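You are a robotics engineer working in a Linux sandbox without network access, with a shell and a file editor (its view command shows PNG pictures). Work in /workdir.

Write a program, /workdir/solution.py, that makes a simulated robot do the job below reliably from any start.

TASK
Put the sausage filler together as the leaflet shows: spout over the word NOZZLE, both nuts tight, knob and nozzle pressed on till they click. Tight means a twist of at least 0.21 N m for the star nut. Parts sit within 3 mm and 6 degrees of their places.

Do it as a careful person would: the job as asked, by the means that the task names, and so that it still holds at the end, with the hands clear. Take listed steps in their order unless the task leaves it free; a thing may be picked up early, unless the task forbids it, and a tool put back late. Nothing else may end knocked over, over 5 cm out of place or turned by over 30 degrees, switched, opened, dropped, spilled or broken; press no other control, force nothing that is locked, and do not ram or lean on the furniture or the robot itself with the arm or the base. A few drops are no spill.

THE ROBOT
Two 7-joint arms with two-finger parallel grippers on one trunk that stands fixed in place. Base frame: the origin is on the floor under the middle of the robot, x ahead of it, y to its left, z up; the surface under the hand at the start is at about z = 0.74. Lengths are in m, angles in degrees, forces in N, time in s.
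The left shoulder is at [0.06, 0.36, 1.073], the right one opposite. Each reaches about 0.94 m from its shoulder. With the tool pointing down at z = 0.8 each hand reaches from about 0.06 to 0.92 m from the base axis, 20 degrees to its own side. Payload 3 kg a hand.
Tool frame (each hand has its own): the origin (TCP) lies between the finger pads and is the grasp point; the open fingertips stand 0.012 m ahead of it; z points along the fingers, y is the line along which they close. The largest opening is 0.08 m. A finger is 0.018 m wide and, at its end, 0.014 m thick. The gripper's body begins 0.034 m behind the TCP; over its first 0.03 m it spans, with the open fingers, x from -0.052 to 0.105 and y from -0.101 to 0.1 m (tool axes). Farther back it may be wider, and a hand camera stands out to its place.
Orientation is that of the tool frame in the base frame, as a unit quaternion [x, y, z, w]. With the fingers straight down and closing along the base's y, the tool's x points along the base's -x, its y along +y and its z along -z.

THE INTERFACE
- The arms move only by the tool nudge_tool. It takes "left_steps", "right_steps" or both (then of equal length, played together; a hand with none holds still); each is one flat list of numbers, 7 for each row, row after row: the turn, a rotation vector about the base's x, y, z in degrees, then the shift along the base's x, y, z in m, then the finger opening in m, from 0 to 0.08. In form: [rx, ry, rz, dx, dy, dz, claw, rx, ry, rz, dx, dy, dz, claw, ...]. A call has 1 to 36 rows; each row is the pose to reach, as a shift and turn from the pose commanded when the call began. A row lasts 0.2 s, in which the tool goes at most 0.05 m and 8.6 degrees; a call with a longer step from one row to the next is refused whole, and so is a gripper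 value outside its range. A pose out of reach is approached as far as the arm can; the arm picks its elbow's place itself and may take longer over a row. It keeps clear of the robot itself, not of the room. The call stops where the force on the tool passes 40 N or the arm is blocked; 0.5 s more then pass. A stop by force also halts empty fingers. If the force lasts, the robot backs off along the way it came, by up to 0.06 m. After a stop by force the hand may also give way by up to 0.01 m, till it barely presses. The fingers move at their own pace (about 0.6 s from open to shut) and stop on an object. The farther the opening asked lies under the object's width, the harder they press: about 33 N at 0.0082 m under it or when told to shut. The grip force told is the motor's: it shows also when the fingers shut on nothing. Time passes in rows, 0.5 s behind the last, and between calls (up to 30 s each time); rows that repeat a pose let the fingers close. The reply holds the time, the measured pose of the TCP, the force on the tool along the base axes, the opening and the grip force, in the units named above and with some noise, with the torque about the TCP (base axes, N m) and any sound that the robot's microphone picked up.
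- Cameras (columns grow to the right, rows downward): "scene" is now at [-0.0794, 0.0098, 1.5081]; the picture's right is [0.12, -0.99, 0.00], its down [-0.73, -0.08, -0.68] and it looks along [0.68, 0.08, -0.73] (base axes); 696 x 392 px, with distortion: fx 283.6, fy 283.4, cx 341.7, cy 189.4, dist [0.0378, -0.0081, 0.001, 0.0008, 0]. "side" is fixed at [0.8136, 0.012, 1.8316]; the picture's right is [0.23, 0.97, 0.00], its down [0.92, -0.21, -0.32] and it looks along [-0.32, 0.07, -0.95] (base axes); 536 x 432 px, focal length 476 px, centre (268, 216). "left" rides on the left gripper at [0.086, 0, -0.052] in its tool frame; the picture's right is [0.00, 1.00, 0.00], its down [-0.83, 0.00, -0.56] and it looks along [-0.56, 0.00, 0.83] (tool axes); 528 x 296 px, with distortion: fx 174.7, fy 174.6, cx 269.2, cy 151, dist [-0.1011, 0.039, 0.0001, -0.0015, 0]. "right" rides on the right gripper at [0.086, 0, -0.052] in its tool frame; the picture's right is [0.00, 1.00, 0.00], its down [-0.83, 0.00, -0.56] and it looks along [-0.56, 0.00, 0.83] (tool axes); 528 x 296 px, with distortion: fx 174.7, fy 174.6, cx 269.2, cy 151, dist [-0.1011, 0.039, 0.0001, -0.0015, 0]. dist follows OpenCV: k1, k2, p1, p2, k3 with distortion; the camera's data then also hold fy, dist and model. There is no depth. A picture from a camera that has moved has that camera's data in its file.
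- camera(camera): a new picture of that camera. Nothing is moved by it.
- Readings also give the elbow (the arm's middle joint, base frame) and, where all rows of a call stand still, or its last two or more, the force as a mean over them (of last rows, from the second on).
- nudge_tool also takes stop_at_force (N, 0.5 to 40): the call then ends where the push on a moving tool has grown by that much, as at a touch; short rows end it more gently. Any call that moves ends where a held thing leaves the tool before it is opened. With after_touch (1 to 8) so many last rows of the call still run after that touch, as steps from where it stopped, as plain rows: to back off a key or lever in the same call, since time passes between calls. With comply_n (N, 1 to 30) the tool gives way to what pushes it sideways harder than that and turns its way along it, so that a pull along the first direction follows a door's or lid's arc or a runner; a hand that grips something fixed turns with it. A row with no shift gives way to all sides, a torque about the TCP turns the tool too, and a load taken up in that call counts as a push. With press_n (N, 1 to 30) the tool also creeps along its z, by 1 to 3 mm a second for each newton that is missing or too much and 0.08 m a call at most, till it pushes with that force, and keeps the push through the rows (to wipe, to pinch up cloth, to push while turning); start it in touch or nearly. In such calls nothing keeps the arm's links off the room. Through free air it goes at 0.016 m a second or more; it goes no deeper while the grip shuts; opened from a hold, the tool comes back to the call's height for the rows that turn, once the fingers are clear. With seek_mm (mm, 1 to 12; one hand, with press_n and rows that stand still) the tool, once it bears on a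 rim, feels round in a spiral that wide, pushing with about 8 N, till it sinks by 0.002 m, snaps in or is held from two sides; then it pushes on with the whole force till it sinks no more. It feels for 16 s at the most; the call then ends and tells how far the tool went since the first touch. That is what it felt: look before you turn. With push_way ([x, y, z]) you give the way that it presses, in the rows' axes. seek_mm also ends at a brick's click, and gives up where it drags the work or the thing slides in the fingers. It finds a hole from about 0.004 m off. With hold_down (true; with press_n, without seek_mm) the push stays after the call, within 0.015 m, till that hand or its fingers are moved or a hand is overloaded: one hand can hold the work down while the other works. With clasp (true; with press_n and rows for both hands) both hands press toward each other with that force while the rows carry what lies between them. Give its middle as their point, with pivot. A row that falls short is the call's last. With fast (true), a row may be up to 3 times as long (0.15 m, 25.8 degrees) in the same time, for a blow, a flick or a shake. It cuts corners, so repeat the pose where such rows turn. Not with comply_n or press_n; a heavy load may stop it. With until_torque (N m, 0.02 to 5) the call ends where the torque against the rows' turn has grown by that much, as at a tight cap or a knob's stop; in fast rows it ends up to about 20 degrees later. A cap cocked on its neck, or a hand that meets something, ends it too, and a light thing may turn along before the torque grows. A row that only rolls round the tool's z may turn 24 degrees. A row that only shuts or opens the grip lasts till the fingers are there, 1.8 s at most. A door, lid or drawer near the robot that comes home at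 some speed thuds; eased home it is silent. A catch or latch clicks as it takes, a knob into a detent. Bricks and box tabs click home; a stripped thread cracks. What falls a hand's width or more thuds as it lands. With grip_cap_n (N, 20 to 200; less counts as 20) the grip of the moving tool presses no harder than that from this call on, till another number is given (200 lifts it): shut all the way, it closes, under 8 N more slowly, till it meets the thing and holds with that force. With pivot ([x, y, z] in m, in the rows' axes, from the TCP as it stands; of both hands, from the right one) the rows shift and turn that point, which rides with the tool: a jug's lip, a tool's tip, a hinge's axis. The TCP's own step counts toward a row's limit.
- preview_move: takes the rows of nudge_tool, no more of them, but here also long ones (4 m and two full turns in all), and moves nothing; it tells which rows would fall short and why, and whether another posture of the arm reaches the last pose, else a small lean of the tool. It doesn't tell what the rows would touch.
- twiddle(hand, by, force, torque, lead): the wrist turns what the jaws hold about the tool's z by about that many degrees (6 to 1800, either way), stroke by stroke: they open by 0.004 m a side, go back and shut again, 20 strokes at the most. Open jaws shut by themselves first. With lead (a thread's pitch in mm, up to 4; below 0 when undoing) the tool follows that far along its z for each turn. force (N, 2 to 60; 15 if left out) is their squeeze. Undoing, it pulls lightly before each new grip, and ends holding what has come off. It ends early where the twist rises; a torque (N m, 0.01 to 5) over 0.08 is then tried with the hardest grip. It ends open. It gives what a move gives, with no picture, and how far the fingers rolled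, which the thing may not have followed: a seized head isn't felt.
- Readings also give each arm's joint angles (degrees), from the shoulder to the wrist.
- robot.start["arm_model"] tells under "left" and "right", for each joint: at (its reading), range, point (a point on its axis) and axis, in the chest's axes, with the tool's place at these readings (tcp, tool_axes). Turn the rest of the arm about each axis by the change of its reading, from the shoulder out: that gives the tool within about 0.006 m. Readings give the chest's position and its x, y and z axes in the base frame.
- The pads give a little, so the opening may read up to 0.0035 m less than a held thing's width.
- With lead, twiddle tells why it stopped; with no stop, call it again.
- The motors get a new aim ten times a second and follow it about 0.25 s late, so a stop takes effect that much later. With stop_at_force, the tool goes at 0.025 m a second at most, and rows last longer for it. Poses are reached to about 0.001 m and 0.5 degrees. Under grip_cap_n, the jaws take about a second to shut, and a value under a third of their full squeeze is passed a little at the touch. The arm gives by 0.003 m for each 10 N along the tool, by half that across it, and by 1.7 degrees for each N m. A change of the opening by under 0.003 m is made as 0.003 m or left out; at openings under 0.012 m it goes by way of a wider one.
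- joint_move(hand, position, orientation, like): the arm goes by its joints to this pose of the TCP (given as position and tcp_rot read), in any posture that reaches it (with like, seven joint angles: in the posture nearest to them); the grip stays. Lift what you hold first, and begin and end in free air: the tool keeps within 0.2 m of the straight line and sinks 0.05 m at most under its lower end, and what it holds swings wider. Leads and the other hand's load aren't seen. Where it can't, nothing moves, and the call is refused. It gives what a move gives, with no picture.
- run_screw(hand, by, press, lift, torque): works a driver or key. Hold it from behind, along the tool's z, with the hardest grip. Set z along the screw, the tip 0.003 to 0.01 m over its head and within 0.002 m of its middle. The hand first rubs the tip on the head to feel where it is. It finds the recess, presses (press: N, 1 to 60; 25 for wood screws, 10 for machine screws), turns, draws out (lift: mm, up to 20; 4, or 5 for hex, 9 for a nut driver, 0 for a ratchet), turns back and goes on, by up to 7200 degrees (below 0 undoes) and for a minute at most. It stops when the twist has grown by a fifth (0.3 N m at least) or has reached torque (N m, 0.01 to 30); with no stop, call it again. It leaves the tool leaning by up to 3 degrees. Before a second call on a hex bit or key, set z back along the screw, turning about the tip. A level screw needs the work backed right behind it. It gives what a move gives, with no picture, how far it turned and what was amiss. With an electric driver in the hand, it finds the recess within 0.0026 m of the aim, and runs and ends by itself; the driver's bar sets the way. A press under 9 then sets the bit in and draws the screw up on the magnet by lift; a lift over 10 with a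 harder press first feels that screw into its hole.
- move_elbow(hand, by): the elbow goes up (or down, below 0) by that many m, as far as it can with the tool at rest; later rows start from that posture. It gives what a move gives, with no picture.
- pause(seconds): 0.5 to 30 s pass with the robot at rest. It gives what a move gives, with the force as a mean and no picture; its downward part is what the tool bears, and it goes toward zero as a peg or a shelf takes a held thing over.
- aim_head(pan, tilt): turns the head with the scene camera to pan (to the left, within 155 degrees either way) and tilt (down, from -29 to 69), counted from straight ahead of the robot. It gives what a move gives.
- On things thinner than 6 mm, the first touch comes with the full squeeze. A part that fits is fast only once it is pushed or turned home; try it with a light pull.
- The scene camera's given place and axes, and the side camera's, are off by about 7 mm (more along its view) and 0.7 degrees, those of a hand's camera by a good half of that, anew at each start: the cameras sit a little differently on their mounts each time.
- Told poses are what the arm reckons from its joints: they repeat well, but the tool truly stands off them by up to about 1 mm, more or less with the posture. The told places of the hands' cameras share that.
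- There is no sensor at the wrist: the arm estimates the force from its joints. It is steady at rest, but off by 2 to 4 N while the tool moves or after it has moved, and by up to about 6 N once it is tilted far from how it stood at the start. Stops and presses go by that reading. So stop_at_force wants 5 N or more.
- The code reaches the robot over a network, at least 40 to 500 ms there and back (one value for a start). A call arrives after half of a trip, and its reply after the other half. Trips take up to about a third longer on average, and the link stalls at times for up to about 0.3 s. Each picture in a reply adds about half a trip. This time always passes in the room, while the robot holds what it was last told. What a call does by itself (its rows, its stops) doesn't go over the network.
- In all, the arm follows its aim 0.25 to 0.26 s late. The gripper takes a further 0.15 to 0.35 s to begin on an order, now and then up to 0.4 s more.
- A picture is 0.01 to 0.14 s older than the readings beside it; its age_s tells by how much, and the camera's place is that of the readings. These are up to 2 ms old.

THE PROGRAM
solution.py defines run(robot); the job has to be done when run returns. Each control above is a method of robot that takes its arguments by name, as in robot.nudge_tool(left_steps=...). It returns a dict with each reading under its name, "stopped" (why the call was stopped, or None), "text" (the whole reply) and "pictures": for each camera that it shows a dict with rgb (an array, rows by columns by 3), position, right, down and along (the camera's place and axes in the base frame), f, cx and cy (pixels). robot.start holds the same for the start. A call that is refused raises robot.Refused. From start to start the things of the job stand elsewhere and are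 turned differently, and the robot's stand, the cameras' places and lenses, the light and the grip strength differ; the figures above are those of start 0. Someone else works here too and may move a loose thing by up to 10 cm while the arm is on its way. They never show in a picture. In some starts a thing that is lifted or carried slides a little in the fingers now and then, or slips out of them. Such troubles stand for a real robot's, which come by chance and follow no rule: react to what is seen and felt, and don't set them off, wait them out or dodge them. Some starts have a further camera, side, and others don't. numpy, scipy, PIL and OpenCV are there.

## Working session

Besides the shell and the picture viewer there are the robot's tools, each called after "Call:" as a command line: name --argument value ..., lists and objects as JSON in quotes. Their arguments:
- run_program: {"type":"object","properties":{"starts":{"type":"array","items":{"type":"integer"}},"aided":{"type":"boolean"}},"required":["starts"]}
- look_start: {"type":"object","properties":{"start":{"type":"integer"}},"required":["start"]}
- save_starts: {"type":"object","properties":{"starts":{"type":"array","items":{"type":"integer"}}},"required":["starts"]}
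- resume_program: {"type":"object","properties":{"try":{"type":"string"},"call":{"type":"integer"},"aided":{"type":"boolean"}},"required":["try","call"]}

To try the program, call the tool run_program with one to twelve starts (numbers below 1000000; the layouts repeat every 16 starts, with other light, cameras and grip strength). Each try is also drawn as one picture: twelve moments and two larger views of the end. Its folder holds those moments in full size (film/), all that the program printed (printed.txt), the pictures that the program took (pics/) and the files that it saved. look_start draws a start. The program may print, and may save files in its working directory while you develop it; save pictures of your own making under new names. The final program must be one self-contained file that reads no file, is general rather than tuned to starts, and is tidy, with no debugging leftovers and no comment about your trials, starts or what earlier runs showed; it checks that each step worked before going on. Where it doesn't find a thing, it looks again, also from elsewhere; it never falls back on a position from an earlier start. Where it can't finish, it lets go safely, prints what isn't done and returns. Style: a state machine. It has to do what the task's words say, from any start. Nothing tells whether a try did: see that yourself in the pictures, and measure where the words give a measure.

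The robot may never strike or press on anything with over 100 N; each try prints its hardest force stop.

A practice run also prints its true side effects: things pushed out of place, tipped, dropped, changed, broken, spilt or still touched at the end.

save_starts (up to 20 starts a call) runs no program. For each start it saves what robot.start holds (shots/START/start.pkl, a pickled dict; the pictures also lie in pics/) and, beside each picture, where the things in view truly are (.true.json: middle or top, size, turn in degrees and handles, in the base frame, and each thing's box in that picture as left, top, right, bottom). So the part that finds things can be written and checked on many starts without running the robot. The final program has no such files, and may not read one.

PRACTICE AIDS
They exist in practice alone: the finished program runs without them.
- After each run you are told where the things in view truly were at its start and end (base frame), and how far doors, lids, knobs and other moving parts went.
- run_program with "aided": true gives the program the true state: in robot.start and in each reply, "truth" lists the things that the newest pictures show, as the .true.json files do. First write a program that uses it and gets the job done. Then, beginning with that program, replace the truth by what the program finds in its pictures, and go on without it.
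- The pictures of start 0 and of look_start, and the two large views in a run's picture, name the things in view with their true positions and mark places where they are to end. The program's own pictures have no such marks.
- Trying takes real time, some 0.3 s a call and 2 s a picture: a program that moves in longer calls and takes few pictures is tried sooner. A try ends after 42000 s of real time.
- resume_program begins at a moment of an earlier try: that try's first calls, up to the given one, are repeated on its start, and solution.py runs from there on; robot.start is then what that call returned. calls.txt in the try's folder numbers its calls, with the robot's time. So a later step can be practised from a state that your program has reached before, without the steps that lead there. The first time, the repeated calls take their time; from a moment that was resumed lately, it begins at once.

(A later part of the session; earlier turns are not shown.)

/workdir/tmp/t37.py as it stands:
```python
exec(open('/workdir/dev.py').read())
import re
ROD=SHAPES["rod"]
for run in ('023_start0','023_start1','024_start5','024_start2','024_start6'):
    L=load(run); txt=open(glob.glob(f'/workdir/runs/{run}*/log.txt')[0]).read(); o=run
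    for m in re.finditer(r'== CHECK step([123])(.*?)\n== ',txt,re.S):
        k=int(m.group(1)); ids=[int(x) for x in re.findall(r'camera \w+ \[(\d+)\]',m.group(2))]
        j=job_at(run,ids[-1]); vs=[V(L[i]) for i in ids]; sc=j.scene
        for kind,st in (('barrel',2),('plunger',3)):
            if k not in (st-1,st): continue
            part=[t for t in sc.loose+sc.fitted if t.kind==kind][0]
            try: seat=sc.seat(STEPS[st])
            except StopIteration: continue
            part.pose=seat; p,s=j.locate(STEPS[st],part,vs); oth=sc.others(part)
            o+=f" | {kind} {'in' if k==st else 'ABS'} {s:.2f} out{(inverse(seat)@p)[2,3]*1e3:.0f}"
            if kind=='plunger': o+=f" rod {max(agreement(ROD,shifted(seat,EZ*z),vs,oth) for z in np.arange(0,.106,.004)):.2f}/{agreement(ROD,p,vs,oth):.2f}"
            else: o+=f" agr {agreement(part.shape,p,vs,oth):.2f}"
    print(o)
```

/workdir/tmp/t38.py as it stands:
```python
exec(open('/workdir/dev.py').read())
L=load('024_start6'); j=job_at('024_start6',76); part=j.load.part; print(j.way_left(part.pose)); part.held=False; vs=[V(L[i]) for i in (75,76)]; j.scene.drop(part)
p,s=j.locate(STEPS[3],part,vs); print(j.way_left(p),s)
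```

```bash
cd /workdir && sed -n 1,340p src/60_job.py
```

```text
# ---------------------------------------------------------------- the job

HOME = 2 * MM
PITCH = 1.25
NUT_GRIP, NUT_OPENING = 23 * MM, 47 * MM
STROKE = 108.0
MOST_TWIST = 0.7
BRACE, DRAG = 29.0, 8.0
MOST_ROUNDS = 30


class State(Enum):
    SURVEY = auto()
    PLAN = auto()
    SEARCH = auto()
    SHOVE = auto()
    PICK = auto()
    SET_DOWN = auto()
    AIM = auto()
    INSERT = auto()
    CHECK = auto()
    PINCH = auto()
    PRESS = auto()
    SCREW = auto()
    RECOVER = auto()
    REVIEW = auto()
    GIVE_UP = auto()
    END = auto()


class Job(Worker):
    """The state machine. Each state is the method of its name and returns the next state."""

    def __init__(self, robot):
        super().__init__(robot)
        self.done = 0
        self.part = self.choice = self.shove_plan = self.helper = self.rotation = self.base_on_stand = None
        self.offered, self.trouble = False, None
        self.clicks, self.felt = 0, NEVER
        self.counts = Counter()

    def run(self):
        state = State.SURVEY
        while state is not State.END:
            try:
                state = getattr(self, state.name.lower())()
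            except (Setback, self.rig.robot.Refused) as trouble:
                print(f"{state.name.lower()}: {trouble}")
                state, self.trouble = State.RECOVER, trouble

    @property
    def step(self):
        return STEPS[min(self.done, len(STEPS) - 1)]

    def tally(self, *what):
        """Counts one more of these within the present step, and tells how many there have been."""
        self.counts[(self.done, *what)] += 1
        return self.counts[(self.done, *what)]

    # ------------------------------------------------------------ finding and choosing

    def survey(self):
        groups = self.sweep(self.glimpse_stand())
        self.scene = self.take_stock(groups, self.calibrate(groups))
        return State.PLAN

    def plan(self):
        if self.done == len(STEPS):
            return State.REVIEW
        if self.tally("rounds") > MOST_ROUNDS:
            return State.GIVE_UP
        if self.hand.wound:
            self.park(self.hand)
        scene, self.offered = self.scene, False
        parts = self.parts_in_order()
        for thing in [scene.stand, *parts]:
            if not thing.sure and (thing in (scene.stand, parts[0]) or self.tally("doubts", id(thing)) <= 4):
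                self.part = thing
                return State.SEARCH
        if self.on_its_way(parts[0].pose):
            self.part, self.offered = parts[0], True
            return State.CHECK
        if self.done == 0:
            for k, part in list(enumerate(parts))[1:]:
                if part.sure and self.counts[0, "settled", k] < 2:
                    self.tally("settled", k)
                    later = self.best_plan(scene.after(STEPS[:k], parts[:k]), STEPS[k], part)
                    state = None if later and later.room >= AMPLE else self.make_room(STEPS[k], part, later)
                    if state:
                        return state
                    self.tally("settled", k)
        self.part, self.choice = parts[0], self.best_plan(scene, self.step, parts[0])
        if self.choice:
            return State.PICK
        return self.make_room(self.step, parts[0]) or self.clear_away(parts[0]) or self.look_again(parts[0])

    def parts_in_order(self):
        """The loose parts, one for each step that is still to come."""
        left = sorted(self.scene.loose, key=lambda thing: 9.0 if thing.pose is None else thing.pose[1, 3] - self.on_its_way(thing.pose))
        parts = []
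        for step in STEPS[self.done:]:
            parts.append(next(thing for thing in left if thing.kind == step.kind and thing not in parts))
        return parts

    def best_plan(self, scene, step, part):
        """Straight into the seat where there is room for that, else by way of a better place on the board."""
        planner = Planner(scene, self.arms, part)
        direct = planner.plan(step, True)
        if direct and direct.cost < 20 and (direct.room >= AMPLE or self.counts[self.done, "moved", id(part)] >= 2):
            return direct
        return max(filter(None, (direct, planner.plan(step, False))), default=None,
                   key=lambda plan: (min(plan.room, AMPLE), -plan.cost + 8 * plan.direct))

    def make_room(self, step, part, later=None):
        """The state that brings an awkward part to a better place now, or None."""
        planner = Planner(self.scene, self.arms, part)
        self.part, self.choice = part, planner.plan(step, False)
        room = self.choice.room if self.choice else 0.0
        if part.kind == "nozzle" and room < AMPLE and self.tally("shoves") <= 8:
            self.shove_plan = planner.shove()
            if self.shove_plan:
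                return State.SHOVE
        return State.PICK if room > (later.room + MM if later else 0) else None

    def clear_away(self, part):
        """The state that moves the part's nearest neighbour out of the way, or None."""
        near = [thing for thing in self.scene.loose if thing is not part and thing.sure and flat(thing.middle - part.middle) < 0.14]
        for thing in sorted(near, key=lambda thing: flat(thing.middle - part.middle)):
            self.part, self.choice = thing, Planner(self.scene, self.arms, thing).plan(None, False)
            if self.choice:
                return State.PICK
        return None

    def look_again(self, part):
        """For a part that seems to offer no hold: it may lie a little otherwise than was thought."""
        self.part, part.sure = part, False
        return State.SEARCH if self.tally("no hold") <= 3 else State.GIVE_UP

    def search(self):
        part, scene, mistaken = self.part, self.scene, []
        if part is scene.stand:
            return State.PLAN if self.refind_stand() or self.tally("lost stand") < 3 else State.GIVE_UP
        if self.look_closely(part):
            return State.PLAN
        for _ in range(2):
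            self.look_everywhere(part, mistaken)
            if self.look_closely(part):
                return State.PLAN
            mistaken += [part.pose] * (part.pose is not None)
        part.pose = scene.stand.pose
        scene.drop(part)
        return State.PLAN if self.tally("lost", id(part)) < 3 else State.GIVE_UP

    # ------------------------------------------------------------ handling loose parts

    def come_over(self, arm, grasp, opening):
        """Brings the hand to just over its pose on the part, looking on the way; False if things have changed."""
        part, views = self.part, []
        for height in (None, HOVER, 0.025):
            tool = part.pose @ grasp
            if height is None:
                self.travel(arm, raised(tool, max(self.scene.loose_top() + 0.03 - tool[2, 3], 0.1)), opening)
            else:
                self.go(arm, raised(tool, height), step=0.02)
            views.append(arm.look())
            if height is None:
                doubts = sum(not thing.sure for thing in self.scene.loose)
                self.notice_changes(views[0], part)
                if sum(not thing.sure for thing in self.scene.loose) > doubts and self.tally("changes") <= 2:
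                    return False
                if part.kind == "head" and abs(spout_turn(part.pose, views, self.scene.others(part))) > 20 and self.tally("turned") <= 2:
                    part.sure = False
                    return False
            if not self.follow(part, views[-2:], 0.15 if height == 0.025 else 0.28):
                return False
        return True

    def shove(self):
        """Pushes the lying part along: by an end with the shut fingers, or bearing on it with an open one."""
        _, arm, tool, opening, shift = self.shove_plan
        part = self.part
        behind = inverse(part.pose) @ tool
        if not self.come_over(arm, behind, opening):
            return State.PLAN
        tool, part.sure = part.pose @ behind, False
        self.edge_to(arm, raised(tool, 0.02))
        touched = self.feel(arm, raised(tool, -5 * MM if opening else 0), step=2.5 * MM)
        if arm.position[2] < tool[2, 3] + 3 * MM:
            start = arm.pose
            if opening:
                arm.play([start] * 6 + arm.path([shifted(start, shift)], 3 * MM), press_n=DRAG, push_way=[0.0, 0.0, -1.0])
            else:
                self.feel(arm, raised(shifted(start, shift), touched * MM), 6, 4 * MM)
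            part.pose = shifted(part.pose, (arm.position - start[:3, 3] - unit(shift) * RUN_UP) * (1, 1, 0))
            self.go(arm, shifted(arm.pose, EZ * 6 * MM if opening else -unit(shift) * 4 * MM), step=3 * MM)
        self.go(arm, raised(arm.pose, HOVER), step=0.015)
        self.counts[self.done, "settled", len(STEPS) - 1] = 0
        return State.SEARCH

    def pick(self):
        arm, grasp, part = self.choice.arm, self.choice.grasp, self.part
        part.failed.append((arm, part.pose @ grasp.pose))
        if not self.come_over(arm, grasp.pose, min(grasp.width + PLAY, OPEN)):
            part.failed.pop()
            return State.PLAN
        tool = part.pose @ grasp.pose
        self.edge_to(arm, raised(tool, 0.025))
        if self.feel(arm, tool, step=2.5 * MM):
            if arm.position[2] > tool[2, 3] + 2 * MM:
                raise Setback(f"the fingers met something on their way to the {part.kind}")
            self.go(arm, raised(arm.pose, MM))
        arm.grip(0.0)
        if arm.opening > grasp.width + 6 * MM:
            arm.grip(0.0)
        if not 0.4 * grasp.width < arm.opening < grasp.width + 6 * MM:
            raise Setback(f"the fingers didn't shut on the {part.kind}")
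        self.load = load = Load(arm, part, held_by(grasp._replace(pose=inverse(part.pose) @ arm.pose)))
        stuck = self.feel(arm, raised(arm.pose, 0.04), 11, 5 * MM)
        if stuck or self.see_load(arm.look()) < SEEN:
            self.land(load.source)
            raise Setback(f"the {part.kind} doesn't come up")
        return State.AIM if self.choice.direct else State.SET_DOWN

    def set_down(self):
        """Sets the held part on a free place, else back where it was, else on whatever is under it."""
        load, arm = self.load, self.load.arm
        planner = Planner(self.scene, self.arms, load.part)
        spots = planner.spots()
        self.tally("moved", id(load.part))
        load.landings += 1
        tool = planner.put_down(arm, load.held, load.width, spots)[1] if load.landings == 1 else None
        if tool is not None:
            self.travel(arm, raised(tool, HOVER))
            for last in (False, True):
                self.see_load(arm.look())
                better = planner.put_down(arm, load.held, load.width, spots)[1]
                if better is not None and turn_between(better, tool) < 20 and flat(better[:3, 3] - tool[:3, 3]) < 0.03:
                    tool = better
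                if not last:
                    self.go(arm, raised(tool, 0.02), step=0.015)
            load.part.failed = load.part.failed[:-1] if not self.choice.direct else load.part.failed
        elif load.landings <= 2:
            tool = load.source
            self.travel(arm, raised(tool, 0.03))
        else:
            tool = raised(arm.pose, self.scene.table_top - arm.position[2])
        self.land(tool)
        return State.PLAN

    def land(self, tool):
        """Lowers the held part till it bears on something, about at this pose of the hand, and lets it go."""
        arm, part = self.load.arm, self.load.part
        self.feel(arm, raised(tool, -8 * MM), 6, 2 * MM)
        self.go(arm, raised(arm.pose, 0.7 * MM))
        part.sure = False
        self.let_go()

    # ------------------------------------------------------------ fitting

    def tool_for(self, out):
        """The tool's pose that has the held part this far out of its seat."""
        seat = self.scene.seat(self.step)
        return aligned(self.step.kind, shifted(seat, seat[:3, 2] * out), self.load.held, self.rotation)

    def way_left(self, place):
        """How far a part at this place still has to go in."""
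        return (inverse(self.scene.seat(self.step)) @ place)[2, 3]

    def on_its_way(self, place):
        """Whether a part at this place sits in its seat or squarely on the way into it."""
        step, off = self.step, inverse(self.scene.seat(self.step)) @ place
        return bool(flat(off[:3, 3]) < (0.015 if step.kind == "plunger" else 6 * MM) and -6 * MM < off[2, 3] < step.clear + 2 * MM
                    and angle(off[:3, 2], EZ) < 10 and (step.kind != "head" or abs(heading(off[:3, 0])) < 12))

    def see_seat(self, views):
        """Refines the held part from the newest view, and its seat from all the views since the stand last moved."""
        scene = self.scene
        self.see_load(views[-1])
        before, base = scene.stand.pose, scene.base(self.step)
        base.pose = before @ self.base_on_stand
        shown = self.track_stand(views[-1:])
        if len(views) == 1 and not shown:
            raise Setback("the stand isn't where it was")
        if shown and flat(scene.stand.pose[:3, 3] - before[:3, 3]) > 4 * MM:
            del views[:-1]
        self.track_stand(views)
        scene.stand.sure = True
        if base is not scene.stand:
            base.pose = fit(base.shape, base.pose, views, leeway([0.3 * MM, 0.3 * MM, 0.05 * MM], [0.05, 0.05, 0.7]),
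                            scene.others(base), (2, 1.5, 1.2))

    def aim(self):
        step, load, arm = self.step, self.load, self.load.arm
        tool = Planner(self.scene, self.arms, load.part).seating(arm, step, load.held)[1]
        if tool is None or self.tally("aims") % 4 == 0:
            return State.SET_DOWN
        self.rotation = tool[:3, :3]
        self.base_on_stand = inverse(self.scene.stand.pose) @ self.scene.base(step).pose
        over = self.tool_for(step.clear + 0.015)
        if step.kind == "nozzle":
            watch = raised(over, 0.05)
        else:
            rise = max(self.scene.rods_cleared - (over @ load.held)[2, 3], 0)
            beside = [shifted(over, over[:3, 1] * aside + EZ * rise) for aside in (0.06, -0.06)]
            watch = min((t for t in beside if arm.slack(t) > 5 * MM), key=lambda t: flat(t[:3, 3] - arm.position),
                        default=raised(over, rise))
        if not self.helper:
            self.travel(arm, watch)
        views = [arm.look()]
        self.see_seat(views)
        if step.kind == "nozzle":
            self.brace()
            self.edge_to(arm, watch)
            views.append(arm.look())
            self.see_seat(views)
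        else:
            self.go(arm, raised(self.tool_for(step.clear + 0.015), rise), step=0.025)
        for out in dict.fromkeys((step.clear + 0.01, step.clear + 4 * MM)):
            self.edge_to(arm, self.tool_for(out))
            views.append(arm.look())
            self.see_seat(views)
        return State.INSERT

    def brace(self):
        """Has the free hand hold the filler down by its knob, so that it doesn't slide off."""
        if not self.helper:
            busy = self.hand
            knob = next(thing for thing in self.scene.fitted if thing.kind == "knob")
            bearing = Planner(self.scene, [self.other(busy)], knob, [busy]).bearing(STEPS[-2])
            if bearing:
                self.helper, tool, opening = bearing
                self.travel(self.helper, raised(tool, 0.02), opening, [busy])
                self.feel(self.helper, raised(tool, -5 * MM))
                self.helper.push(BRACE, -EZ, hold_down=True)

    def unbrace(self):
        if self.helper:
            helper, self.helper = self.helper, None
            helper.relax(-EZ)
            self.go(helper, raised(helper.pose, 0.04), step=0.015)
```

```bash
cd /workdir && sed -n 341,660p src/60_job.py
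```

```text
            self.park(helper, [self.other(helper)])

    def insert(self):
        step, load, arm = self.step, self.load, self.load.arm
        way = -self.scene.seat(step)[:3, 2]
        self.edge_to(arm, self.tool_for(step.clear + 3 * MM))
        if step.clear > step.mouth:
            self.feel(arm, self.tool_for(step.mouth + 3 * MM), step=3 * MM)
        self.offered, self.felt = True, NEVER
        load.part.failed = []
        if not (self.hop_in(way) if step.kind == "plunger" else self.seek_in(way)):
            self.go(arm, shifted(arm.pose, -way * (step.clear + 0.015 - self.way_left(load.pose))), step=5 * MM)
            self.offered = False
            return State.AIM
        if step.push:
            self.push_home(arm, step.push, way, self.way_left(load.pose))
        if self.helper:
            self.helper.relax(-EZ)
        if step.kind == "nut":
            self.twiddle(arm, 360)
        else:
            self.see_load(arm.look())
        if step.kind == "ring":
            self.go(arm, raised(arm.pose, MM))
        self.let_go(-arm.pose[:3, 2])
        return State.CHECK

    def seek_in(self, way):
        """Takes the part through the seat's mouth, feeling round for it if need be; tells whether it went in."""
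        step, load, arm = self.step, self.load, self.load.arm
        entered = max(step.mouth - 2.5 * MM, step.short + 3 * MM)
        self.feel(arm, self.tool_for(step.short - 4 * MM))
        if self.way_left(load.pose) < entered:
            return True
        arm.push(8, way, seek_mm=4)
        self.mind_load()
        arm.relax(way)
        self.see_load(arm.look())
        left = self.way_left(load.pose)
        if left < entered and not step.push:
            self.feel(arm, shifted(arm.pose, way * max(left - step.short + 4 * MM, MM)))
        return left < entered

    def hop_in(self, way):
        """The same for the long plunger, which would tip in the fingers if it were rubbed on the rim."""
        step, load, arm = self.step, self.load, self.load.arm
        for aside in [np.zeros(3)] + [level(degrees) * 1.7 * MM for degrees in (0, 180, 60, 240, 120, 300)]:
            self.edge_to(arm, shifted(self.tool_for(step.mouth + 3 * MM), aside))
            self.feel(arm, shifted(self.tool_for(step.mouth - 0.012), aside))
            if self.way_left(load.pose) > step.mouth - 6 * MM:
                arm.push(step.push, way, 1.0)
                self.mind_load()
                arm.relax(way)
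            if self.way_left(load.pose) < step.mouth - 6 * MM:
                return True
            self.go(arm, raised(arm.pose, 5 * MM))
            self.see_load(arm.look())
        return False

    def push_home(self, arm, force, way, left):
        """Presses on till the part clicks or goes no farther."""
        start, clicks = arm.position, self.rig.clicks
        for _ in range(10):
            before = arm.position
            arm.push(force, way, 2.0 if left > 0.02 else 1.0)
            self.mind_load()
            if self.rig.clicks > clicks or (arm.position - before) @ way < 0.7 * MM or (arm.position - start) @ way > left + 5 * MM:
                break
        arm.relax(way)

    def locate(self, step, part, views):
        """The part's place on its way into its seat, or where the hand left it, and how well it shows there."""
        seat, others = self.scene.seat(step), self.scene.others(part)
        shape = SHAPES["rod"] if part.kind == "plunger" else part.shape

        def shown(place):
            """Bright steel is known by its edges alone; of the plunger's rod, the more that stands out, the more it counts."""
            if part.kind == "plunger":
                bare, seated = (sum(len(outline_in(view, shape, t, others, 240)[0]) + 1 for view in views) for t in (place, seat))
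                return SEEN + (0.8 * agreement(shape, place, views, others) - SEEN) * bare / seated
            if part.kind == "barrel":
                return 0.47 * agreement(shape, place, views, others)
            return merit(part.kind, place, views, others, 0.5)

        spins = range(0, 72, 9) if step.kind == "nut" else [0]
        guesses = [spun(shifted(seat, seat[:3, 2] * out), spin) for out in np.arange(0, step.clear + MM, 2 * MM) for spin in spins]
        prior = leeway([MM, MM, 2 * MM], [2, 2, 4], seat[:3, :3])
        places = [fit(shape, guess, views, prior, others, (3, 2, 1.5, 1.2)) for guess in (max(guesses, key=shown), part.pose)]
        in_line, left_there = ((place, shown(place)) for place in places)
        return left_there if left_there[1] > 1.15 * in_line[1] else in_line

    def check(self):
        """Sees where the part came to rest: in its seat, on its way in, or elsewhere."""
        step, part, scene = self.step, self.part, self.scene
        views = [self.hand.look()]
        self.unbrace()
        views += self.views_of(apply(scene.seat(step), part.shape.cloud), part, 2)
        if not self.track_stand(views):
            return State.PLAN
        place, score = self.locate(step, part, views)
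        part.sure = score > SEEN
        if part.sure:
            part.pose, part.fell = place, False
        elif not part.fell:
            scene.drop(part)
        if not (part.sure and self.on_its_way(place)):
            return State.PLAN
        if step.kind == "nut":
            return State.SCREW
        seat = scene.seat(step)
        off = inverse(seat) @ place
        left = min(off[2, 3], self.felt)
        if step.kind in ("knob", "nozzle"):
            home = self.rig.clicks > self.clicks and left < 2 * HOME
        else:
            home = left < (4 * HOME if step.kind == "ring" else HOME) and angle(off[:3, 2], EZ) < 4
        if not home:
            if self.tally("presses") <= 3:
                return State.PRESS
            if left > 3 * MM or angle(off[:3, 2], EZ) > 6:
                return State.GIVE_UP
        part.pose = spun(seat @ pose(off[:3, 3] * (1, 1, 0) * (step.base == "stand")), heading(off[:3, 0]))
        return State.PINCH if step.kind == "head" else self.advance()

    def pinch(self):
        """Brings the spout right over the word by shutting the fingers on it, which turns the head in its seat."""
        scene, head = self.scene, self.part
        straight = pose(head.pose[:3, 3], scene.stand.pose[:3, :3])
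        planner = Planner(scene, self.arms, head)
        ways = [(arm, straight @ at_mm(-49, 0, 21.5, attitude(yaw, tilt))) for arm in self.arms for yaw in (0, 180) for tilt in (0, 12)]
        cost, arm, tool = min(((planner.strain(arm, tool, 0.04) + 2 * (arm is not self.hand), arm, tool) for arm, tool in ways),
                              key=lambda way: way[0])
        if cost == NEVER:
            return self.clear_away(head) or self.advance()
        self.travel(arm, raised(tool, 0.04), 0.04)
        self.edge_to(arm, raised(tool, 0.025))
        self.edge_to(arm, tool)
        arm.grip(0.0)
        width = arm.opening
        arm.grip(0.04)
        self.go(arm, raised(tool, 0.045), step=0.015)
        if not 0.012 < width < 0.023:
            head.sure = False
            return State.PLAN
        head.pose = straight
        return self.advance()

    def advance(self):
        self.scene.loose.remove(self.part)
        self.scene.fitted.append(self.part)
        self.done, self.clicks, self.felt = self.done + 1, self.rig.clicks, NEVER
        self.scene.struck_at = self.scene.board_top
        return State.PLAN

    def press(self):
        """Presses the part home with the fingertips."""
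        step, scene = self.step, self.scene
        bearing = Planner(scene, self.arms, self.part).bearing(step)
        if bearing is None:
            return State.CHECK
        arm, tool, opening = bearing
        way = -scene.seat(step)[:3, 2]
        self.travel(arm, shifted(tool, -way * 0.015), opening)
        if step.kind == "nozzle":
            self.brace()
        if self.feel(arm, shifted(tool, way * 0.01)):
            self.push_home(arm, min(step.push + 6, 30), way, self.way_left(self.part.pose))
            if step.kind != "nozzle":
                self.felt = self.way_left(shifted(self.part.pose, arm.position - tool[:3, 3]))
        self.go(arm, shifted(arm.pose, -way * 0.015), raised(shifted(arm.pose, -way * 0.015), 0.04), step=0.01)
        return State.CHECK

    # ------------------------------------------------------------ the nuts

    def twiddle(self, arm, degrees):
        self.rig.call("twiddle", hand=arm.side, by=float(degrees), lead=PITCH)
        arm.claw = arm.opening

    def see_nut(self, arm, nut):
        """How far the nut's foot stands over the bar, and how the nut is turned on the stand."""
        scene, view = self.scene, arm.look()
        others = scene.others(nut)
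        guess = search(nut.shape, [spun(nut.pose, spin) for spin in range(0, 72, 6)], [view],
                       lattice((MM, MM), (MM, MM), (3 * MM, 0.5 * MM)), others)[0]
        nut.pose = fit(nut.shape, guess, [view], leeway([0.4 * MM, 0.4 * MM, 2 * MM], [0.3, 0.3, 5]), others, (2, 1.5, 1.2))
        if merit("nut", nut.pose, [view], others) < 0.7 * SEEN or not self.track_stand([view]):
            raise Setback("the nut doesn't show on its rod")
        return self.way_left(nut.pose), heading((inverse(scene.stand.pose) @ nut.pose)[:3, 0])

    def stroke_start(self, arm, nut):
        """The pose on the nut from which a stroke keeps the fingers away from the plunger's rod."""
        return pose(nut.pose[:3, 3] + EZ * NUT_GRIP, self.scene.stand.pose[:3, :3] @ attitude(STROKE / 2 - 90 * arm.sign))

    def reach_round(self, nut):
        """Brings the open fingers round the nut; gives the arm."""
        arm = min(self.arms, key=lambda arm: arm.awkwardness(self.stroke_start(arm, nut)) + (arm is not self.hand))
        self.travel(arm, raised(self.stroke_start(arm, nut), 0.04), NUT_OPENING)
        self.see_nut(arm, nut)
        self.edge_to(arm, raised(self.stroke_start(arm, nut), 0.02))
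        self.edge_to(arm, self.stroke_start(arm, nut))
        return arm

    def run_down(self, nut):
        """Screws the nut down till it stands just over the bar."""
        arm = self.reach_round(nut)
        for _ in range(8):
            left = self.see_nut(arm, nut)[0]
            if left < MM:
                return self.go(arm, raised(arm.pose, 0.04), step=0.015)
            self.go(arm, self.stroke_start(arm, nut), claw=NUT_OPENING)
            self.twiddle(arm, np.clip((left / MM - 0.6) / PITCH * 360, 90, 720))
            nut.pose = pose([*nut.pose[:2, 3], arm.position[2] - NUT_GRIP], nut.pose[:3, :3])
        raise Setback("the nut doesn't run down")

    def tighten(self, nut):
        """Gives the nut a few strokes with the hardest grip, as long as it follows them; tells whether it turned at all."""
        arm = self.reach_round(nut)
        spin, strokes = self.see_nut(arm, nut)[1], 0
        while strokes < 3:
            start, before = self.stroke_start(arm, nut), spin
            self.go(arm, start, within=0.5 * MM, claw=NUT_OPENING)
            arm.grip(0.0)
            stopped = arm.move(raised(spun(start, STROKE), -PITCH * MM * STROKE / 360), spin=6, until_torque=MOST_TWIST)
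            arm.grip(NUT_OPENING)
            left, spin = self.see_nut(arm, nut)
            if stopped or abs(wrap(spin - before, PERIOD["nut"])) < 10:
                if left > 3 * MM:
                    raise Setback("the nut jams over the bar")
                break
            strokes += 1
        self.go(arm, raised(arm.pose, 0.04), step=0.015)
        return strokes > 0

    def screw(self):
        """The first nut stops short of the bar, which it would tilt; then both are tightened by turns till neither gives."""
        self.run_down(self.part)
        nuts = [thing for thing in self.scene.fitted if thing.kind == "nut"] + [self.part]
        if len(nuts) == 1:
            return self.advance()
        firm = 0
        for nut in nuts * 7:
            firm = 0 if self.tighten(nut) else firm + 1
            if firm == 2:
                return self.advance()
        return State.GIVE_UP

    # ------------------------------------------------------------ trouble and the end

    def recover(self):
        if self.tally("setbacks") > 12:
            return State.GIVE_UP
        if self.scene is None:
            return State.SURVEY
        if self.load and not self.come_out():
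            return State.SET_DOWN
        self.come_clear()
        if self.offered or self.part and self.part.fell and flat(self.part.pose[:3, 3] - self.scene.seat(self.step)[:3, 3]) < 0.04:
            return State.CHECK
        if self.part in self.scene.loose and not isinstance(self.trouble, OutOfReach):
            self.part.sure = False
        return State.PLAN

    def come_out(self):
        """Lets the held part go if it is through its seat's mouth, and tells so; else draws it back into free air."""
        self.mind_load()
        load = self.load
        if self.offered and self.on_its_way(load.pose) and self.way_left(load.pose) < self.step.mouth - 3 * MM:
            self.let_go(-load.arm.pose[:3, 2])
            return True
        way = self.scene.seat(self.step)[:3, 2] if self.offered else EZ
        self.offered = False
        self.feel(load.arm, shifted(load.arm.pose, way * 0.025), 15, 5 * MM)
        self.unbrace()
        return False

    def come_clear(self):
        """Lifts the empty hand that is at work, opening it first if it is shut on something."""
        arm = self.hand
        if arm.opening > arm.claw + 3 * MM and not isinstance(self.trouble, Slip):
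            arm.grip(arm.opening + 0.012)
        if arm.position[2] < self.scene.rods_cleared + 0.06:
            self.feel(arm, raised(arm.pose, 0.045), 15, 5 * MM)
        self.unbrace()

    def review(self):
        """With the hands clear, sees that the parts on the outside are still in their seats."""
        scene = self.scene
        views = self.views_of(np.vstack([apply(thing.pose, thing.shape.cloud) for thing in scene.fitted[-5:]]), None, 3)
        self.track_stand(views)
        amiss = []
        for step, part in list(zip(STEPS, scene.fitted[1:]))[-4:]:
            place, score = self.locate(step, part, views)
            if score < 0.7 * SEEN or np.linalg.norm(place[:3, 3] - scene.seat(step)[:3, 3]) > 4 * MM:
                amiss.append(step.name)
        for arm in self.arms:
            self.park(arm)
        print("Not seen in place: " + ", ".join(amiss) + "." if amiss else "The sausage filler is put together.")
        return State.END

    def give_up(self):
        print("Not done: " + ", ".join(step.name for step in STEPS[self.done:]) + ".")
        for _ in range(4 if self.scene else 0):
            try:
                if self.load and not self.come_out():
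                    self.set_down()
                self.come_clear()
                for arm in self.arms:
                    self.park(arm)
                break
            except (Setback, self.rig.robot.Refused) as trouble:
                print(f"give_up: {trouble}")
        return State.END


def run(robot):
    Job(robot).run()
```

```bash
cd /workdir && cat t38.py t37.py ed.py; cat devlog.py; ls runs | tail -20
```

```text
exec(open('/workdir/dev.py').read())
def survey_views(run):
    L=[e for e in load(run) if e['side']!='scene'][:12]
    return [[View(e['pic'],np.zeros(7),e['opening']) for e in L[k*6:k*6+6]] for k in (0,1)]
if __name__=='__main__':
  ims=[]
  for run in sys.argv[1:]:
    k=int(run.split('start')[1]); st=[t for t in truths(k%16) if t['name']=='filler stand'][0]['centre']
    G=survey_views(run); near=[v for g in G for v in g[3:5]]
    for z in (0.746,0.749,0.752,0.755):
        M=[]
        for g in G:
            for v in g: v.remount(np.zeros(7))
            M.append(rough_mount(g[:3]))
        m,s=calibrate(G,M,pose([st[0],st[1],z]))
        print(k,z,np.round((s[:3,3]-[st[0],st[1],0.752])*1e3,1),round(agreement(SHAPES['stand'],s,near),3),' '.join(str(np.round(np.r_[x[:3]*1e3,np.degrees(x[3:6]),x[6]*100],1)) for x in m))
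        if z==0.752: ims+=[overlay(v,[(SHAPES['stand'],s)],s=390) for v in near[::3]]
  sheet(ims,'tmp/see.png')
exec(open('/workdir/dev.py').read())
for d in sorted(glob.glob(f'runs/{sys.argv[1]}*')):
    k=int(d.split('start')[1]); S=pickle.load(open(d+'/snap.pkl','rb'))
    if not S: continue
    s=S[min(S)]; T=truths(k%16); st=[t for t in T if t['name']=='filler stand'][0]['centre']
    p=[p for kk,p,w,_ in s['things'] if kk=='stand'][0]
    print(k,'stand',np.round((p[:3,3]-[st[0],st[1],0.752])*1e3,1),round(heading(p[:3,0]),1),' '.join(str(np.round(np.r_[m[:3]*1e3,np.degrees(m[3:6]),m[6]*100],1)) for m,*_ in s['arms']))
def sub(p,a,b):
    p='/workdir/src/'+[f for f in __import__('os').listdir('/workdir/src') if f.startswith(p)][0] if p[0].isdigit() else p
    s=open(p).read(); assert s.count(a)>=1,(p,a[:70]); open(p,'w').write(s.replace(a,b))
def redef(p,name,new,indent='    '):
    """replace a whole def (method by default) by new text"""
    import re,os
    p='/workdir/src/'+[f for f in os.listdir('/workdir/src') if f.startswith(p)][0]; s=open(p).read()
    m=re.search(r'^'+indent+r'def '+name+r'\(.*\n(?:(?:'+indent+r' .*)?\n)*',s,re.M); assert m,name
    old=m.group(0); tail=old[len(old.rstrip('\n')):]
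    open(p,'w').write(s[:m.start()]+(new.strip('\n')+tail if new.strip() else '')+s[m.end():])

# ---- development logging
import pickle, traceback, time as _time, sys as _sys
np.set_printoptions(precision=4, suppress=True, linewidth=170)
T0=_time.time(); LOG=[]; LOGF=open('log.txt','w'); JOB=[None]; JF=open('joints.txt','w',buffering=1)
def note(*a):
    print(*a,file=LOGF); LOGF.flush()
def mm(v): return np.round(np.asarray(v)*1e3,1)
def show(p): return 'None' if p is None else f"{mm(p[:3,3])} ax{np.round(p[:3,2],3)} yaw{heading(p[:3,0]):.1f}"
_call=Rig.call
def _logged(self,tool,**kw):
    r=_call(self,tool,**kw)
    self.n=getattr(self,'n',0)+1
    if r.get('truth'): self.truth=r['truth']
    side='left' if ('left_steps' in kw or kw.get('hand')=='left' or kw.get('camera')=='left') else 'right'
    if tool=='camera':
        c=kw['camera']; arm=getattr(self,c,None); j=JOB[0]
        things=[(t.kind,None if t.pose is None else t.pose.copy(),w) for w,g in (('fix',j.scene.fixtures),('fit',j.scene.fitted),('loose',j.scene.loose)) for t in g] if j and j.scene else []
        if LOG: LOG[-1].setdefault('after',things)
        LOG.append(dict(n=self.n,side=c,pic=r['pictures'][c],tool=arm and arm.pose,opening=arm and arm.opening,mount=arm and arm.mount,grey=arm and arm.grey,truth=r.get('truth'),things=things,held=j and j.load and (j.load.part.kind,j.load.held.copy())))
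        note(f'#{self.n} camera {c} [{len(LOG)-1}]')
    elif tool=='preview_move':
        if 'every row' not in r['text']: note(f"#{self.n} preview {r['text'][:260]}")
    else:
        std=('time','left_','right_','chest','head pan','left joints','right joints','truth')
        extra=' | '.join(l for l in r['text'].split('\n') if not l.startswith(std+('stops so far',))).replace('; the commanded pose now lies on the row\'s line, as far along as the tool got','').replace('the force on the tool changed by as much as was asked','TOUCH')
        o=' '.join(f'{k}={round(v,2) if isinstance(v,float) else v}' for k,v in kw.items() if not k.endswith('steps') and k not in('hand','push_way'))
        note(f"#{self.n} t{r.get('time'):.0f} {tool[:3]} {side[0]} {o or ''} p{mm(r.get(side+'_position'))} F{r.get(side+'_contact_force')} w{r.get(side+'_width')} {'Mz'+str(r.get(side+'_moment')[2])+' G'+str(r.get(side+'_finger_force')) if JOB[0].done in (6,7) else ''} {extra[:300]}")
        print(self.n,side[0],np.round(r.get(side+'_position'),3),np.round(r.get(side+'_joint angles')).astype(int),np.round(r.get(side+'_elbow'),2),file=JF)
    return r
Rig.call=_logged
NAMES={'head':'outlet head','ring':'sealing ring','barrel':'filler barrel','plunger':'plunger','bar':'cross bar','bush':'guide bush','nut':'star nut','knob':'plunger knob','nozzle':'filling nozzle','stand':'filler stand'}
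def terr(j,t):
    T=[x for x in getattr(j.rig,'truth',[]) if x['name']==NAMES.get(t.kind)]
    if not T or t.pose is None: return ''
    x=min(T,key=lambda x:np.linalg.norm(np.array(x['centre'])-t.middle)); return f"err{np.round((t.middle-x['centre'])*1e3)} tilt{t.tilt:.0f}/{x['tilt']}"+(f" tyaw{x['yaw']+90}" if t.kind in('head','stand') else '')
def _wrap(cls,name,after):
    f=getattr(cls,name)
    def g(self,*a,**k):
        r=f(self,*a,**k); after(self,r,*a); return r
    setattr(cls,name,g)
def _state(name):
    f=getattr(Job,name)
    def g(self):
        if name not in ('plan',): note(f'== {name.upper()} step{self.done} {self.part.kind if self.part else ""}'+(f' {self.choice.arm.side} direct={self.choice.direct} cost{self.choice.cost:.1f} room{self.choice.room*1e3:.0f} lean{angle((self.part.pose@self.choice.grasp.pose)[:3,2],-EZ):.0f} w{self.choice.grasp.width*1e3:.0f}' if name=='pick' else ''))
        if name=='plan':
            SNAP[self.rig.n]=snap(self)
            note(f'== PLAN step{self.done} after call {self.rig.n}'); print('wall',self.done,round(_time.time()-T0),'cpu',round(_time.process_time()),file=JF)
        try: return f(self)
        except (Setback,self.rig.robot.Refused) as e: note('!! SETBACK',e); raise
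    setattr(Job,name,g)
SNAP={}
def snap(j):
    s=j.scene; return dict(done=j.done,board=s.board,arms=[(a.mount,a.grey,a.offset,a.claw) for a in j.arms],things=[(t.kind,None if t.pose is None else t.pose.copy(),w,t.sure) for w,g in (('fix',s.fixtures),('fit',s.fitted),('loose',s.loose)) for t in g])
for _s in State:
    if _s is not State.END: _state(_s.name.lower())
SCORES=[]
def _spy(name):
    f=globals()[name]
    def g(*a,**k):
        r=f(*a,**k); SCORES.append((name[0],r)); return r
    globals()[name]=g
_spy('merit'); _spy('agreement')
def last(c): return next((round(float(v),2) for n,v in SCORES[::-1] if n==c),None)
_wrap(Worker,'follow',lambda j,r,p,v,l: note('  follow',p.kind,[round(float(v),2) for n,v in SCORES[-2:]],show(p.pose),terr(j,p)))
_wrap(Worker,'look_closely',lambda j,r,p: note('  closely',p.kind,r,last('m'),show(p.pose),terr(j,p)))
_wrap(Worker,'see_load',lambda j,r,v: note(f'  load {r:.2f}',show(j.load.held),terr(j,j.load.part)))
_wrap(Worker,'track_stand',lambda j,r,v: note('  stand',r,[round(float(v),2) for n,v in SCORES[-2:]],show(j.scene.stand.pose),terr(j,j.scene.stand)))
_wrap(Worker,'notice_changes',lambda j,r,v,p: [note('  doubt',t.kind,terr(j,t)) for t in j.scene.loose if not t.sure])
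_wrap(Worker,'take_stock',lambda j,r,*a: [note('  stock',t.kind,t.sure,show(t.pose)) for t in r.fitted+r.fixtures+r.loose])
_wrap(Job,'see_seat',lambda j,r,v: note('  base',show(j.scene.base(j.step).pose)))
_wrap(Job,'way_left',lambda j,r,p: j.step.kind=='nut' and not j.load or note(f'  left {r*1e3:.1f}',mm((inverse(j.scene.seat(j.step))@p)[:2,3])))
_wrap(Job,'check',lambda j,r: note('  check',r.name,terr(j,j.part)))
_wrap(Job,'locate',lambda j,r,s,p,v: note(f'  locate {p.kind} {r[1]:.2f} off',show(inverse(j.scene.seat(s))@r[0]),len(v)))
_wrap(Job,'see_nut',lambda j,r,a,n: note(f'  nut gap {r[0]*1e3:.1f} spin {r[1]%72:.0f}'))
RESUME=None
def run(robot):
    j=JOB[0]=Job(robot); j.rig.n=0
    if RESUME:
        R=min(RESUME,key=lambda R:abs(R['time']-robot.start['time']))
        if R.get('stop'):
            _plan=j.plan
            j.plan=lambda: State.END if j.done>=R['stop'] else _plan()
        g={w:[] for w in('fix','fit','loose')}
        for k,p,w,s in R['things']: t=Thing(k,None if p is None else np.array(p)); t.sure=s; g[w].append(t)
        sc=Scene(np.array(R['board']),g['fix'][0].pose,g['fit'][0].pose); sc.fixtures,sc.fitted,sc.loose,sc.stand=g['fix'],g['fit'],g['loose'],g['fit'][0]
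        for a,(m,gr,o,c) in zip(j.arms,R['arms']): a.mount,a.grey,a.offset,a.claw=np.array(m),np.array(gr),np.array(o),c
        j.done=R['done']
        def sv(): j.scene=sc; return State.PLAN
        j.survey=sv
    try: j.run()
    except Exception: note(traceback.format_exc()); print(traceback.format_exc()[-600:])
    finally: pickle.dump(LOG,open('log.pkl','wb')); pickle.dump(SNAP,open('snap.pkl','wb'))
025_start4
025_start6
025_start7
025_start8
026_start2
027_start4
028_start2
029_start15
030_start16
030_start17
030_start18
030_start19
030_start20
030_start21
030_start22
030_start23
030_start24
030_start25
030_start26
030_start27
```

```bash
cd /workdir && cat dev.py sm.py see.py lg.sh build.sh
```

```text
import glob,pickle,sys,time,json
exec(''.join(open(f).read() for f in sorted(glob.glob('/workdir/src/[0-9]*.py'))))
np.set_printoptions(precision=4, suppress=True, linewidth=170)
def toolpose(r,side): return pose(r[side+'_position'],Rotation.from_quat(r[side+'_tcp_rot']).as_matrix())
def mnt(x): return pose(x[:3],Rotation.from_rotvec(x[3:]).as_matrix())
def overlay(view,items,s=4,pad=12,others=(),box=None,gamma=0.7):
    pts=[]
    for k,(sh,pl) in enumerate(items):
        p,uv,n,rim=outline_in(view,sh,pl,list(others)+[x for j,x in enumerate(items) if j!=k],500); pts.append(uv)
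    al=np.vstack(pts) if pts else np.zeros((0,2))
    if box is None:
        if len(al)==0: return np.zeros((20,20,3),np.uint8)
        box=np.r_[np.maximum(al.min(0)-pad,0),np.minimum(al.max(0)+pad,view.size)].astype(int)
    x0,y0,x1,y1=box
    if s is None or s>20: s=min((s or 400)/max(x1-x0,y1-y0),8)
    im=(255*(view.rgb[y0:y1,x0:x1,::-1]/255.)**gamma).astype(np.uint8)
    im=cv2.resize(im,None,fx=s,fy=s,interpolation=cv2.INTER_CUBIC)
    for u in al:
        q=np.round((u-[x0,y0]+0.5)*s-0.5).astype(int); cv2.rectangle(im,tuple(q),tuple(q+(1 if s>2.5 else 0)),(0,255,0),-1)
    return im[::-1,::-1].copy() if view.tool is not None else im
def sheet(ims,path,width=1600):
    rows=[];cur=[]
    for im in ims:
        if cur and sum(i.shape[1] for i in cur)+im.shape[1]>width: rows.append(cur);cur=[]
        cur.append(im)
    rows.append(cur); out=[]
    W=max(sum(i.shape[1] for i in r) for r in rows)
    for r in rows:
        h=max(i.shape[0] for i in r); a=np.hstack([cv2.copyMakeBorder(i,0,h-i.shape[0],0,0,0) for i in r]); out.append(cv2.copyMakeBorder(a,0,2,0,W-a.shape[1],0))
    cv2.imwrite(path,np.vstack(out))
def refine_profile(shape,obs,reach=2.0,sd=1.0):
    """obs: list of (view,pose,others). prints LS corrections of the profile vertices"""
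    offs=np.cumsum([0]+[2*len(l.profile) for l in shape.lathes]); n=offs[-1]; H=np.eye(n)/sd**2; g=np.zeros(n); 
    for v,pl,others in obs:
        P,uv,nr,rim=outline_in(v,shape,pl,others,1500)
        if len(P)==0: continue
        m,tr=v.match(uv,nr,reach); w=tr/(1+(m/(0.5*reach))**2)*0.3
        slope=np.stack([np.sum((v.project(P+1e-4*e)-uv)*nr,1) for e in np.eye(3)],1)*1e4*MM
        loc=apply(inverse(pl),P)
        for p,sl,mm,ww in zip(loc,slope@pl[:3,:3],m,w):
            best=None
            for li,l in enumerate(shape.lathes):
                q=apply(l.back,p); sc=l.scale[int((math.atan2(q[1],q[0])+np.pi)*360/np.pi)] if not l.round else 1
                rz_=np.array([flat(q)/sc,q[2]]); a=l.profile; b=np.roll(a,-1,0)
                s=np.clip(np.sum((rz_-a)*(b-a),1)/np.maximum(np.sum((b-a)**2,1),1e-12),0,1); d=np.linalg.norm(a+(b-a)*s[:,None]-rz_,axis=1); i=d.argmin()
                if best is None or d[i]<best[0]: best=(d[i],li,i,s[i],l.frame[:3,:3]@unit([q[0],q[1],0])*(1 if l.round else min(sc,1)),l.frame[:3,2])
            _,li,i,s,er,ez=best; J=np.zeros(n); k=len(shape.lathes[li].profile)
            for j,ws in ((i,1-s),((i+1)%k,s)): J[offs[li]+2*j]+=ws*sl@er; J[offs[li]+2*j+1]+=ws*sl@ez
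            H+=ww*np.outer(J,J); g+=ww*J*mm
    d=np.linalg.solve(H,g); s=np.sqrt(np.diag(np.linalg.inv(H)))
    for li,l in enumerate(shape.lathes):
        dd=d[offs[li]:offs[li+1]].reshape(-1,2); ss=s[offs[li]:offs[li+1]].reshape(-1,2)
        print('   ',' '.join(f"({p[0]+e[0]:.1f}{'?' if q[0]>0.6*sd else ''},{p[1]+e[1]:.1f}{'?' if q[1]>0.6*sd else ''})" for p,e,q in zip(l.profile/MM,dd,ss)))
def load(run): return pickle.load(open(glob.glob(f'/workdir/runs/{run}*/log.pkl')[0],'rb'))
def V(e): return View(e['pic'],e['mount'],e['opening'])
def truths(k):
    T={}
    out=[]
    for f in sorted(glob.glob(f'/workdir/shots/{k}/pics/*.true.json')):
        for t in json.load(open(f))['things']:
            key=(t['name'],tuple(t['centre']))
            if key not in T: T[key]=1; out.append(t)
    return out
def surveys(k):
    M,st=pickle.load(open('/workdir/tmp/surveys.pkl','rb'))[k]
    L=pickle.load(open(f'/workdir/runs/{"005" if k<8 else "012"}_start{k}/log.pkl','rb'))
    return [View(l['pic'],M[int(l['side']=='right')],l['opening']) for l in L if l['side']!='scene'],st
def ortho(vs,S,z=0.76,cell=0.002,xr=(0.25,-0.35),yr=(0.62,-0.62)):
    import warnings; warnings.simplefilter('ignore')
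    x,y=np.meshgrid(np.arange(*xr,-cell),np.arange(*yr,-cell),indexing='ij'); P=np.dstack([x+S[0],y+S[1],0*x+z]); st=[]
    for v in vs:
        c=sample(v.rgb.astype(np.float32),v.project(P)); ok=v.sees(P.reshape(-1,3)).reshape(x.shape)&(np.linalg.norm(P-v.eye,axis=2)<0.5); c[~ok]=np.nan; st.append(c)
    return (255*(np.nan_to_num(np.nanmedian(st,0))/255)**0.8).astype(np.uint8)[...,::-1]
def setting(k):
    vs,st=surveys(k); T=truths(k); b=[t for t in T if 'chopping' in t['name']][0]; B=pose([*b['centre'][:2],st[2,3]])
    pts=apply(B,lattice((0.14,0.02),(0.4,0.02),(0,1)))
    for g in (vs[:6],vs[6:]):
        grey=np.median(np.vstack([v.tones(pts[v.sees(pts)]) for v in g]),0)
        for v in g: v.grey=grey.astype(np.float32)
    sc=Scene(B,pickle.load(open("/workdir/tmp/boards.pkl","rb"))[k][1],st)
    return vs,st,B,sc,pickle.load(open('/workdir/tmp/trueposes.pkl','rb'))[k]
class FakeRobot:
    def __init__(s,k): s.start=pickle.load(open(f'/workdir/shots/{k}/start.pkl','rb'))
def true_scene(k):
    _,st=pickle.load(open('/workdir/tmp/surveys.pkl','rb'))[k]; B,Lf=pickle.load(open('/workdir/tmp/boards.pkl','rb'))[k]
    sc=Scene(B,Lf,st)
    for kind,p,a in pickle.load(open('/workdir/tmp/trueposes.pkl','rb'))[k]:
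        if angle(p[:3,2],EZ)<4: p=turned(p,swing(p[:3,2],EZ),p[:3,3]); p[2,3]=B[2,3]+{'ring':0.008,'bar':0.014}.get(kind,0)
        if kind=='barrel' and angle(p[:3,2],EZ)>60 and p[0,2]>0.5: p=p@at_mm(0,0,105,turn(EX,180))
        sc.loose.append(Thing(kind,p))
        if kind in('ring','bar'): sc.fixtures.append(Thing(kind+' rests',pose([*p[:2,3],B[2,3]])))
    sc.fixtures.append(Thing('holder',st@at_mm(-150,-200)))
    return sc,Rig(FakeRobot(k))
def V(e): return View(e['pic'],e['mount'],e['opening'],e.get('grey') if e.get('grey') is not None else (0,0,0))
def things_of(e,after=True): return [(k,p) for k,p,w in (e.get('after') if after and e.get('after') else e['things']) if p is not None]
def job_at(run,i,after=True):
    """a Job as it stood after picture i of the run"""
    L=load(run); k=int(run.split('start')[1])%16; j=Job(FakeRobot(k)); e=L[i]
    S=pickle.load(open(glob.glob(f'/workdir/runs/{run}*/snap.pkl')[0],'rb')); s=S[max([n for n in S if n<=e['n']] or [min(S)])]
    g={w:[] for w in('fix','fit','loose')}
    for kind,p,w in (e['after'] if after and e.get('after') else e['things']): g[w].append(Thing(kind,p))
    sc=Scene(s['board'],g['fix'][0].pose,g['fit'][0].pose); sc.fixtures,sc.fitted,sc.loose,sc.stand=g['fix'],g['fit'],g['loose'],g['fit'][0]
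    j.scene=sc; j.done=len(sc.fitted)-1
    for a in j.arms: put(a,e['tool'] if a.side==e['side'] else pose([0.62,0.58*a.sign,1.07],attitude()),e['opening'] if a.side==e['side'] else 0.08)
    j.hand=getattr(j.rig,e['side'])
    if e['held']:
        part=min([t for t in sc.loose if t.kind==e['held'][0]],key=lambda t:np.linalg.norm(t.middle-e['tool'][:3,3])); j.load=Load(j.hand,part,e['held'][1]); j.part=part; j.hand.claw=0.0
    return j
def put(a,t,opening=None):
    R=a.rig.readings; R[a.side+'_position']=t[:3,3].copy(); R[a.side+'_tcp_rot']=Rotation.from_matrix(t[:3,:3]).as_quat(); a.offset=np.zeros(3)
    R[a.side+'_joint angles']=[0,20,0,100,0,60,a.sign*(a.split(t)[1]-heading(t[:3,3]-a.shoulder))]
    if opening is not None: R[a.side+'_width']=opening; a.claw=opening
# sm.py RUN : one compact trace per start
import sys,glob,re
for d in sorted(glob.glob(f'/workdir/runs/{sys.argv[1]}*'),key=lambda d:int(d.split('start')[-1])):
    out=[]; 
    for l in open(d+'/log.txt'):
        m=re.match(r'== (\w+) step(\d+) ?(.*)',l)
        if m:
            s,k,r=m.groups()
            if s=='PICK': w=r.split(); out.append(f"\n  {k}:{w[0]}/{w[1][0]}"+('' if 'True' in w[2] else '/relay')+f" {w[4]}"+('' if w[5]=='lean0' else ' '+w[5]))
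            elif s not in('PLAN','AIM','INSERT','CHECK','SURVEY'): out.append(s+(':'+r if s in('SEARCH','SHOVE') else ''))
            elif s=='AIM' and out[-1].startswith(('L','AIM','seek')): out.append('AIM')
        elif l.startswith('!!'): out.append('!!'+l[11:70].strip())
        elif l.startswith('  locate'): w=re.sub(r'[\[\]]',' ',l).split(); out.append(f"L({w[2]} z{w[6]}"+(' '+w[-2] if w[1]=='head' else '')+')')
        elif l.startswith('  nut gap') and '-n' in sys.argv: w=l.split(); out.append(f'{w[2]}/{w[4]}')
        elif 'heard' in l: out.append('<'+re.search(r'heard: ([^|\n]*)',l).group(1).strip()+'>')
        elif 'seek_mm' in l: out.append('seek')
        elif 'out of reach, app' in l: out.append('oor'+l.split()[0])
        elif 'passed its limit' in l: out.append('FORCE'+l.split()[0])
        elif l.startswith('Traceback'): out.append('CRASH')
    s=' '.join(out)
    if '-v' not in sys.argv: s=s.replace('\n  ','| ')
    print(d.split('/')[-1],s)
# see.py run size kind|all idx...  -> tmp/see.png   (kind with '-' prefix: no overlay)
exec(open('/workdir/dev.py').read())
L=load(sys.argv[1]); size=int(sys.argv[2]); kind=sys.argv[3]; ims=[]; bare=kind[0]=='-'; kind=kind.lstrip('-')
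for i in map(int,sys.argv[4:]):
    e=L[i]; v=V(e); T=things_of(e); it=[(SHAPES[k],p) for k,p in T if (kind=='all' and k!='leaflet') or k in kind.split(',')]; oth=[(SHAPES[k],p) for k,p in T if not(kind=='all' or k in kind.split(','))]
    if bare:
        uv=np.vstack([v.project(apply(p,s.cloud)) for s,p in it]); uv=uv[v.shows(uv)]; b=np.r_[np.maximum(uv.min(0)-15,0),np.minimum(uv.max(0)+15,v.size)].astype(int) if kind!='all' else np.r_[0,0,v.size]
        ims.append(overlay(v,[],s=size,box=b))
    else: ims.append(overlay(v,it,s=size,others=oth,box=np.r_[0,0,v.size] if kind=='all' else None))
sheet(ims,'/workdir/tmp/see.png')
#!/bin/bash
# lg.sh run from to [all] : compact log between call numbers
f=$(ls -d /workdir/runs/$1*/log.txt | head -1)
awk -v a=$2 -v b=$3 '/^#/{n=substr($1,2)+0} n>=a && n<=b' $f | if [ "$4" = all ]; then cat; else grep -Ev '^#[0-9]+ t[0-9]+ nud . +(stop_at_force=10 )?p\[[^]]*\] F\[[^]]*\] w[0-9.]+ $' | sed -E 's/^#([0-9]+) camera [a-z]+ (\[[0-9]+\])/\2/' | tr '\n' '~' | sed -E 's/(\[[0-9]+\])~ +/\1 /g' | tr '~' '\n'; fi | sed -E 's/ +/ /g; s/\[ /[/g; s/ \]/]/g; s/ax\[-?0\. -?0\. 1\.\] //; s/stop_at_force/sf/; s/stopped in row [0-9]+ \([a-z]+ hand\): //; s/\(the readings are from after the stop\)//' | cut -c1-190
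#!/bin/bash
# build.sh [run_folder:call[:stop_step] ...] : library + logging (+ resume states) -> solution.py
cd /workdir; cat src/[0-9]*.py devlog.py > solution.py
if [ -n "$1" ]; then python3 - "$@" >> solution.py <<'P'
import pickle,sys,glob,numpy as np
def c(x):
    if isinstance(x,np.ndarray): return x.tolist()
    if isinstance(x,(list,tuple)): return [c(y) for y in x]
    if isinstance(x,dict): return {k:c(v) for k,v in x.items()}
    return x.item() if isinstance(x,np.generic) else x
out=[]
for a in sys.argv[1:]:
    a=a.split(':'); d=glob.glob(f'/workdir/runs/{a[0]}')[0]
    S=pickle.load(open(d+'/snap.pkl','rb'))[int(a[1])]
    S['time']=[float(l.split()[1]) for l in open(d+'/calls.txt') if l.split()[0]==a[1]][0]; S['stop']=int(a[2]) if a[2:] else 0
    out.append(c(S))
print('RESUME=',out)
P
fi
python3 -c "import ast;ast.parse(open('solution.py').read())"
```

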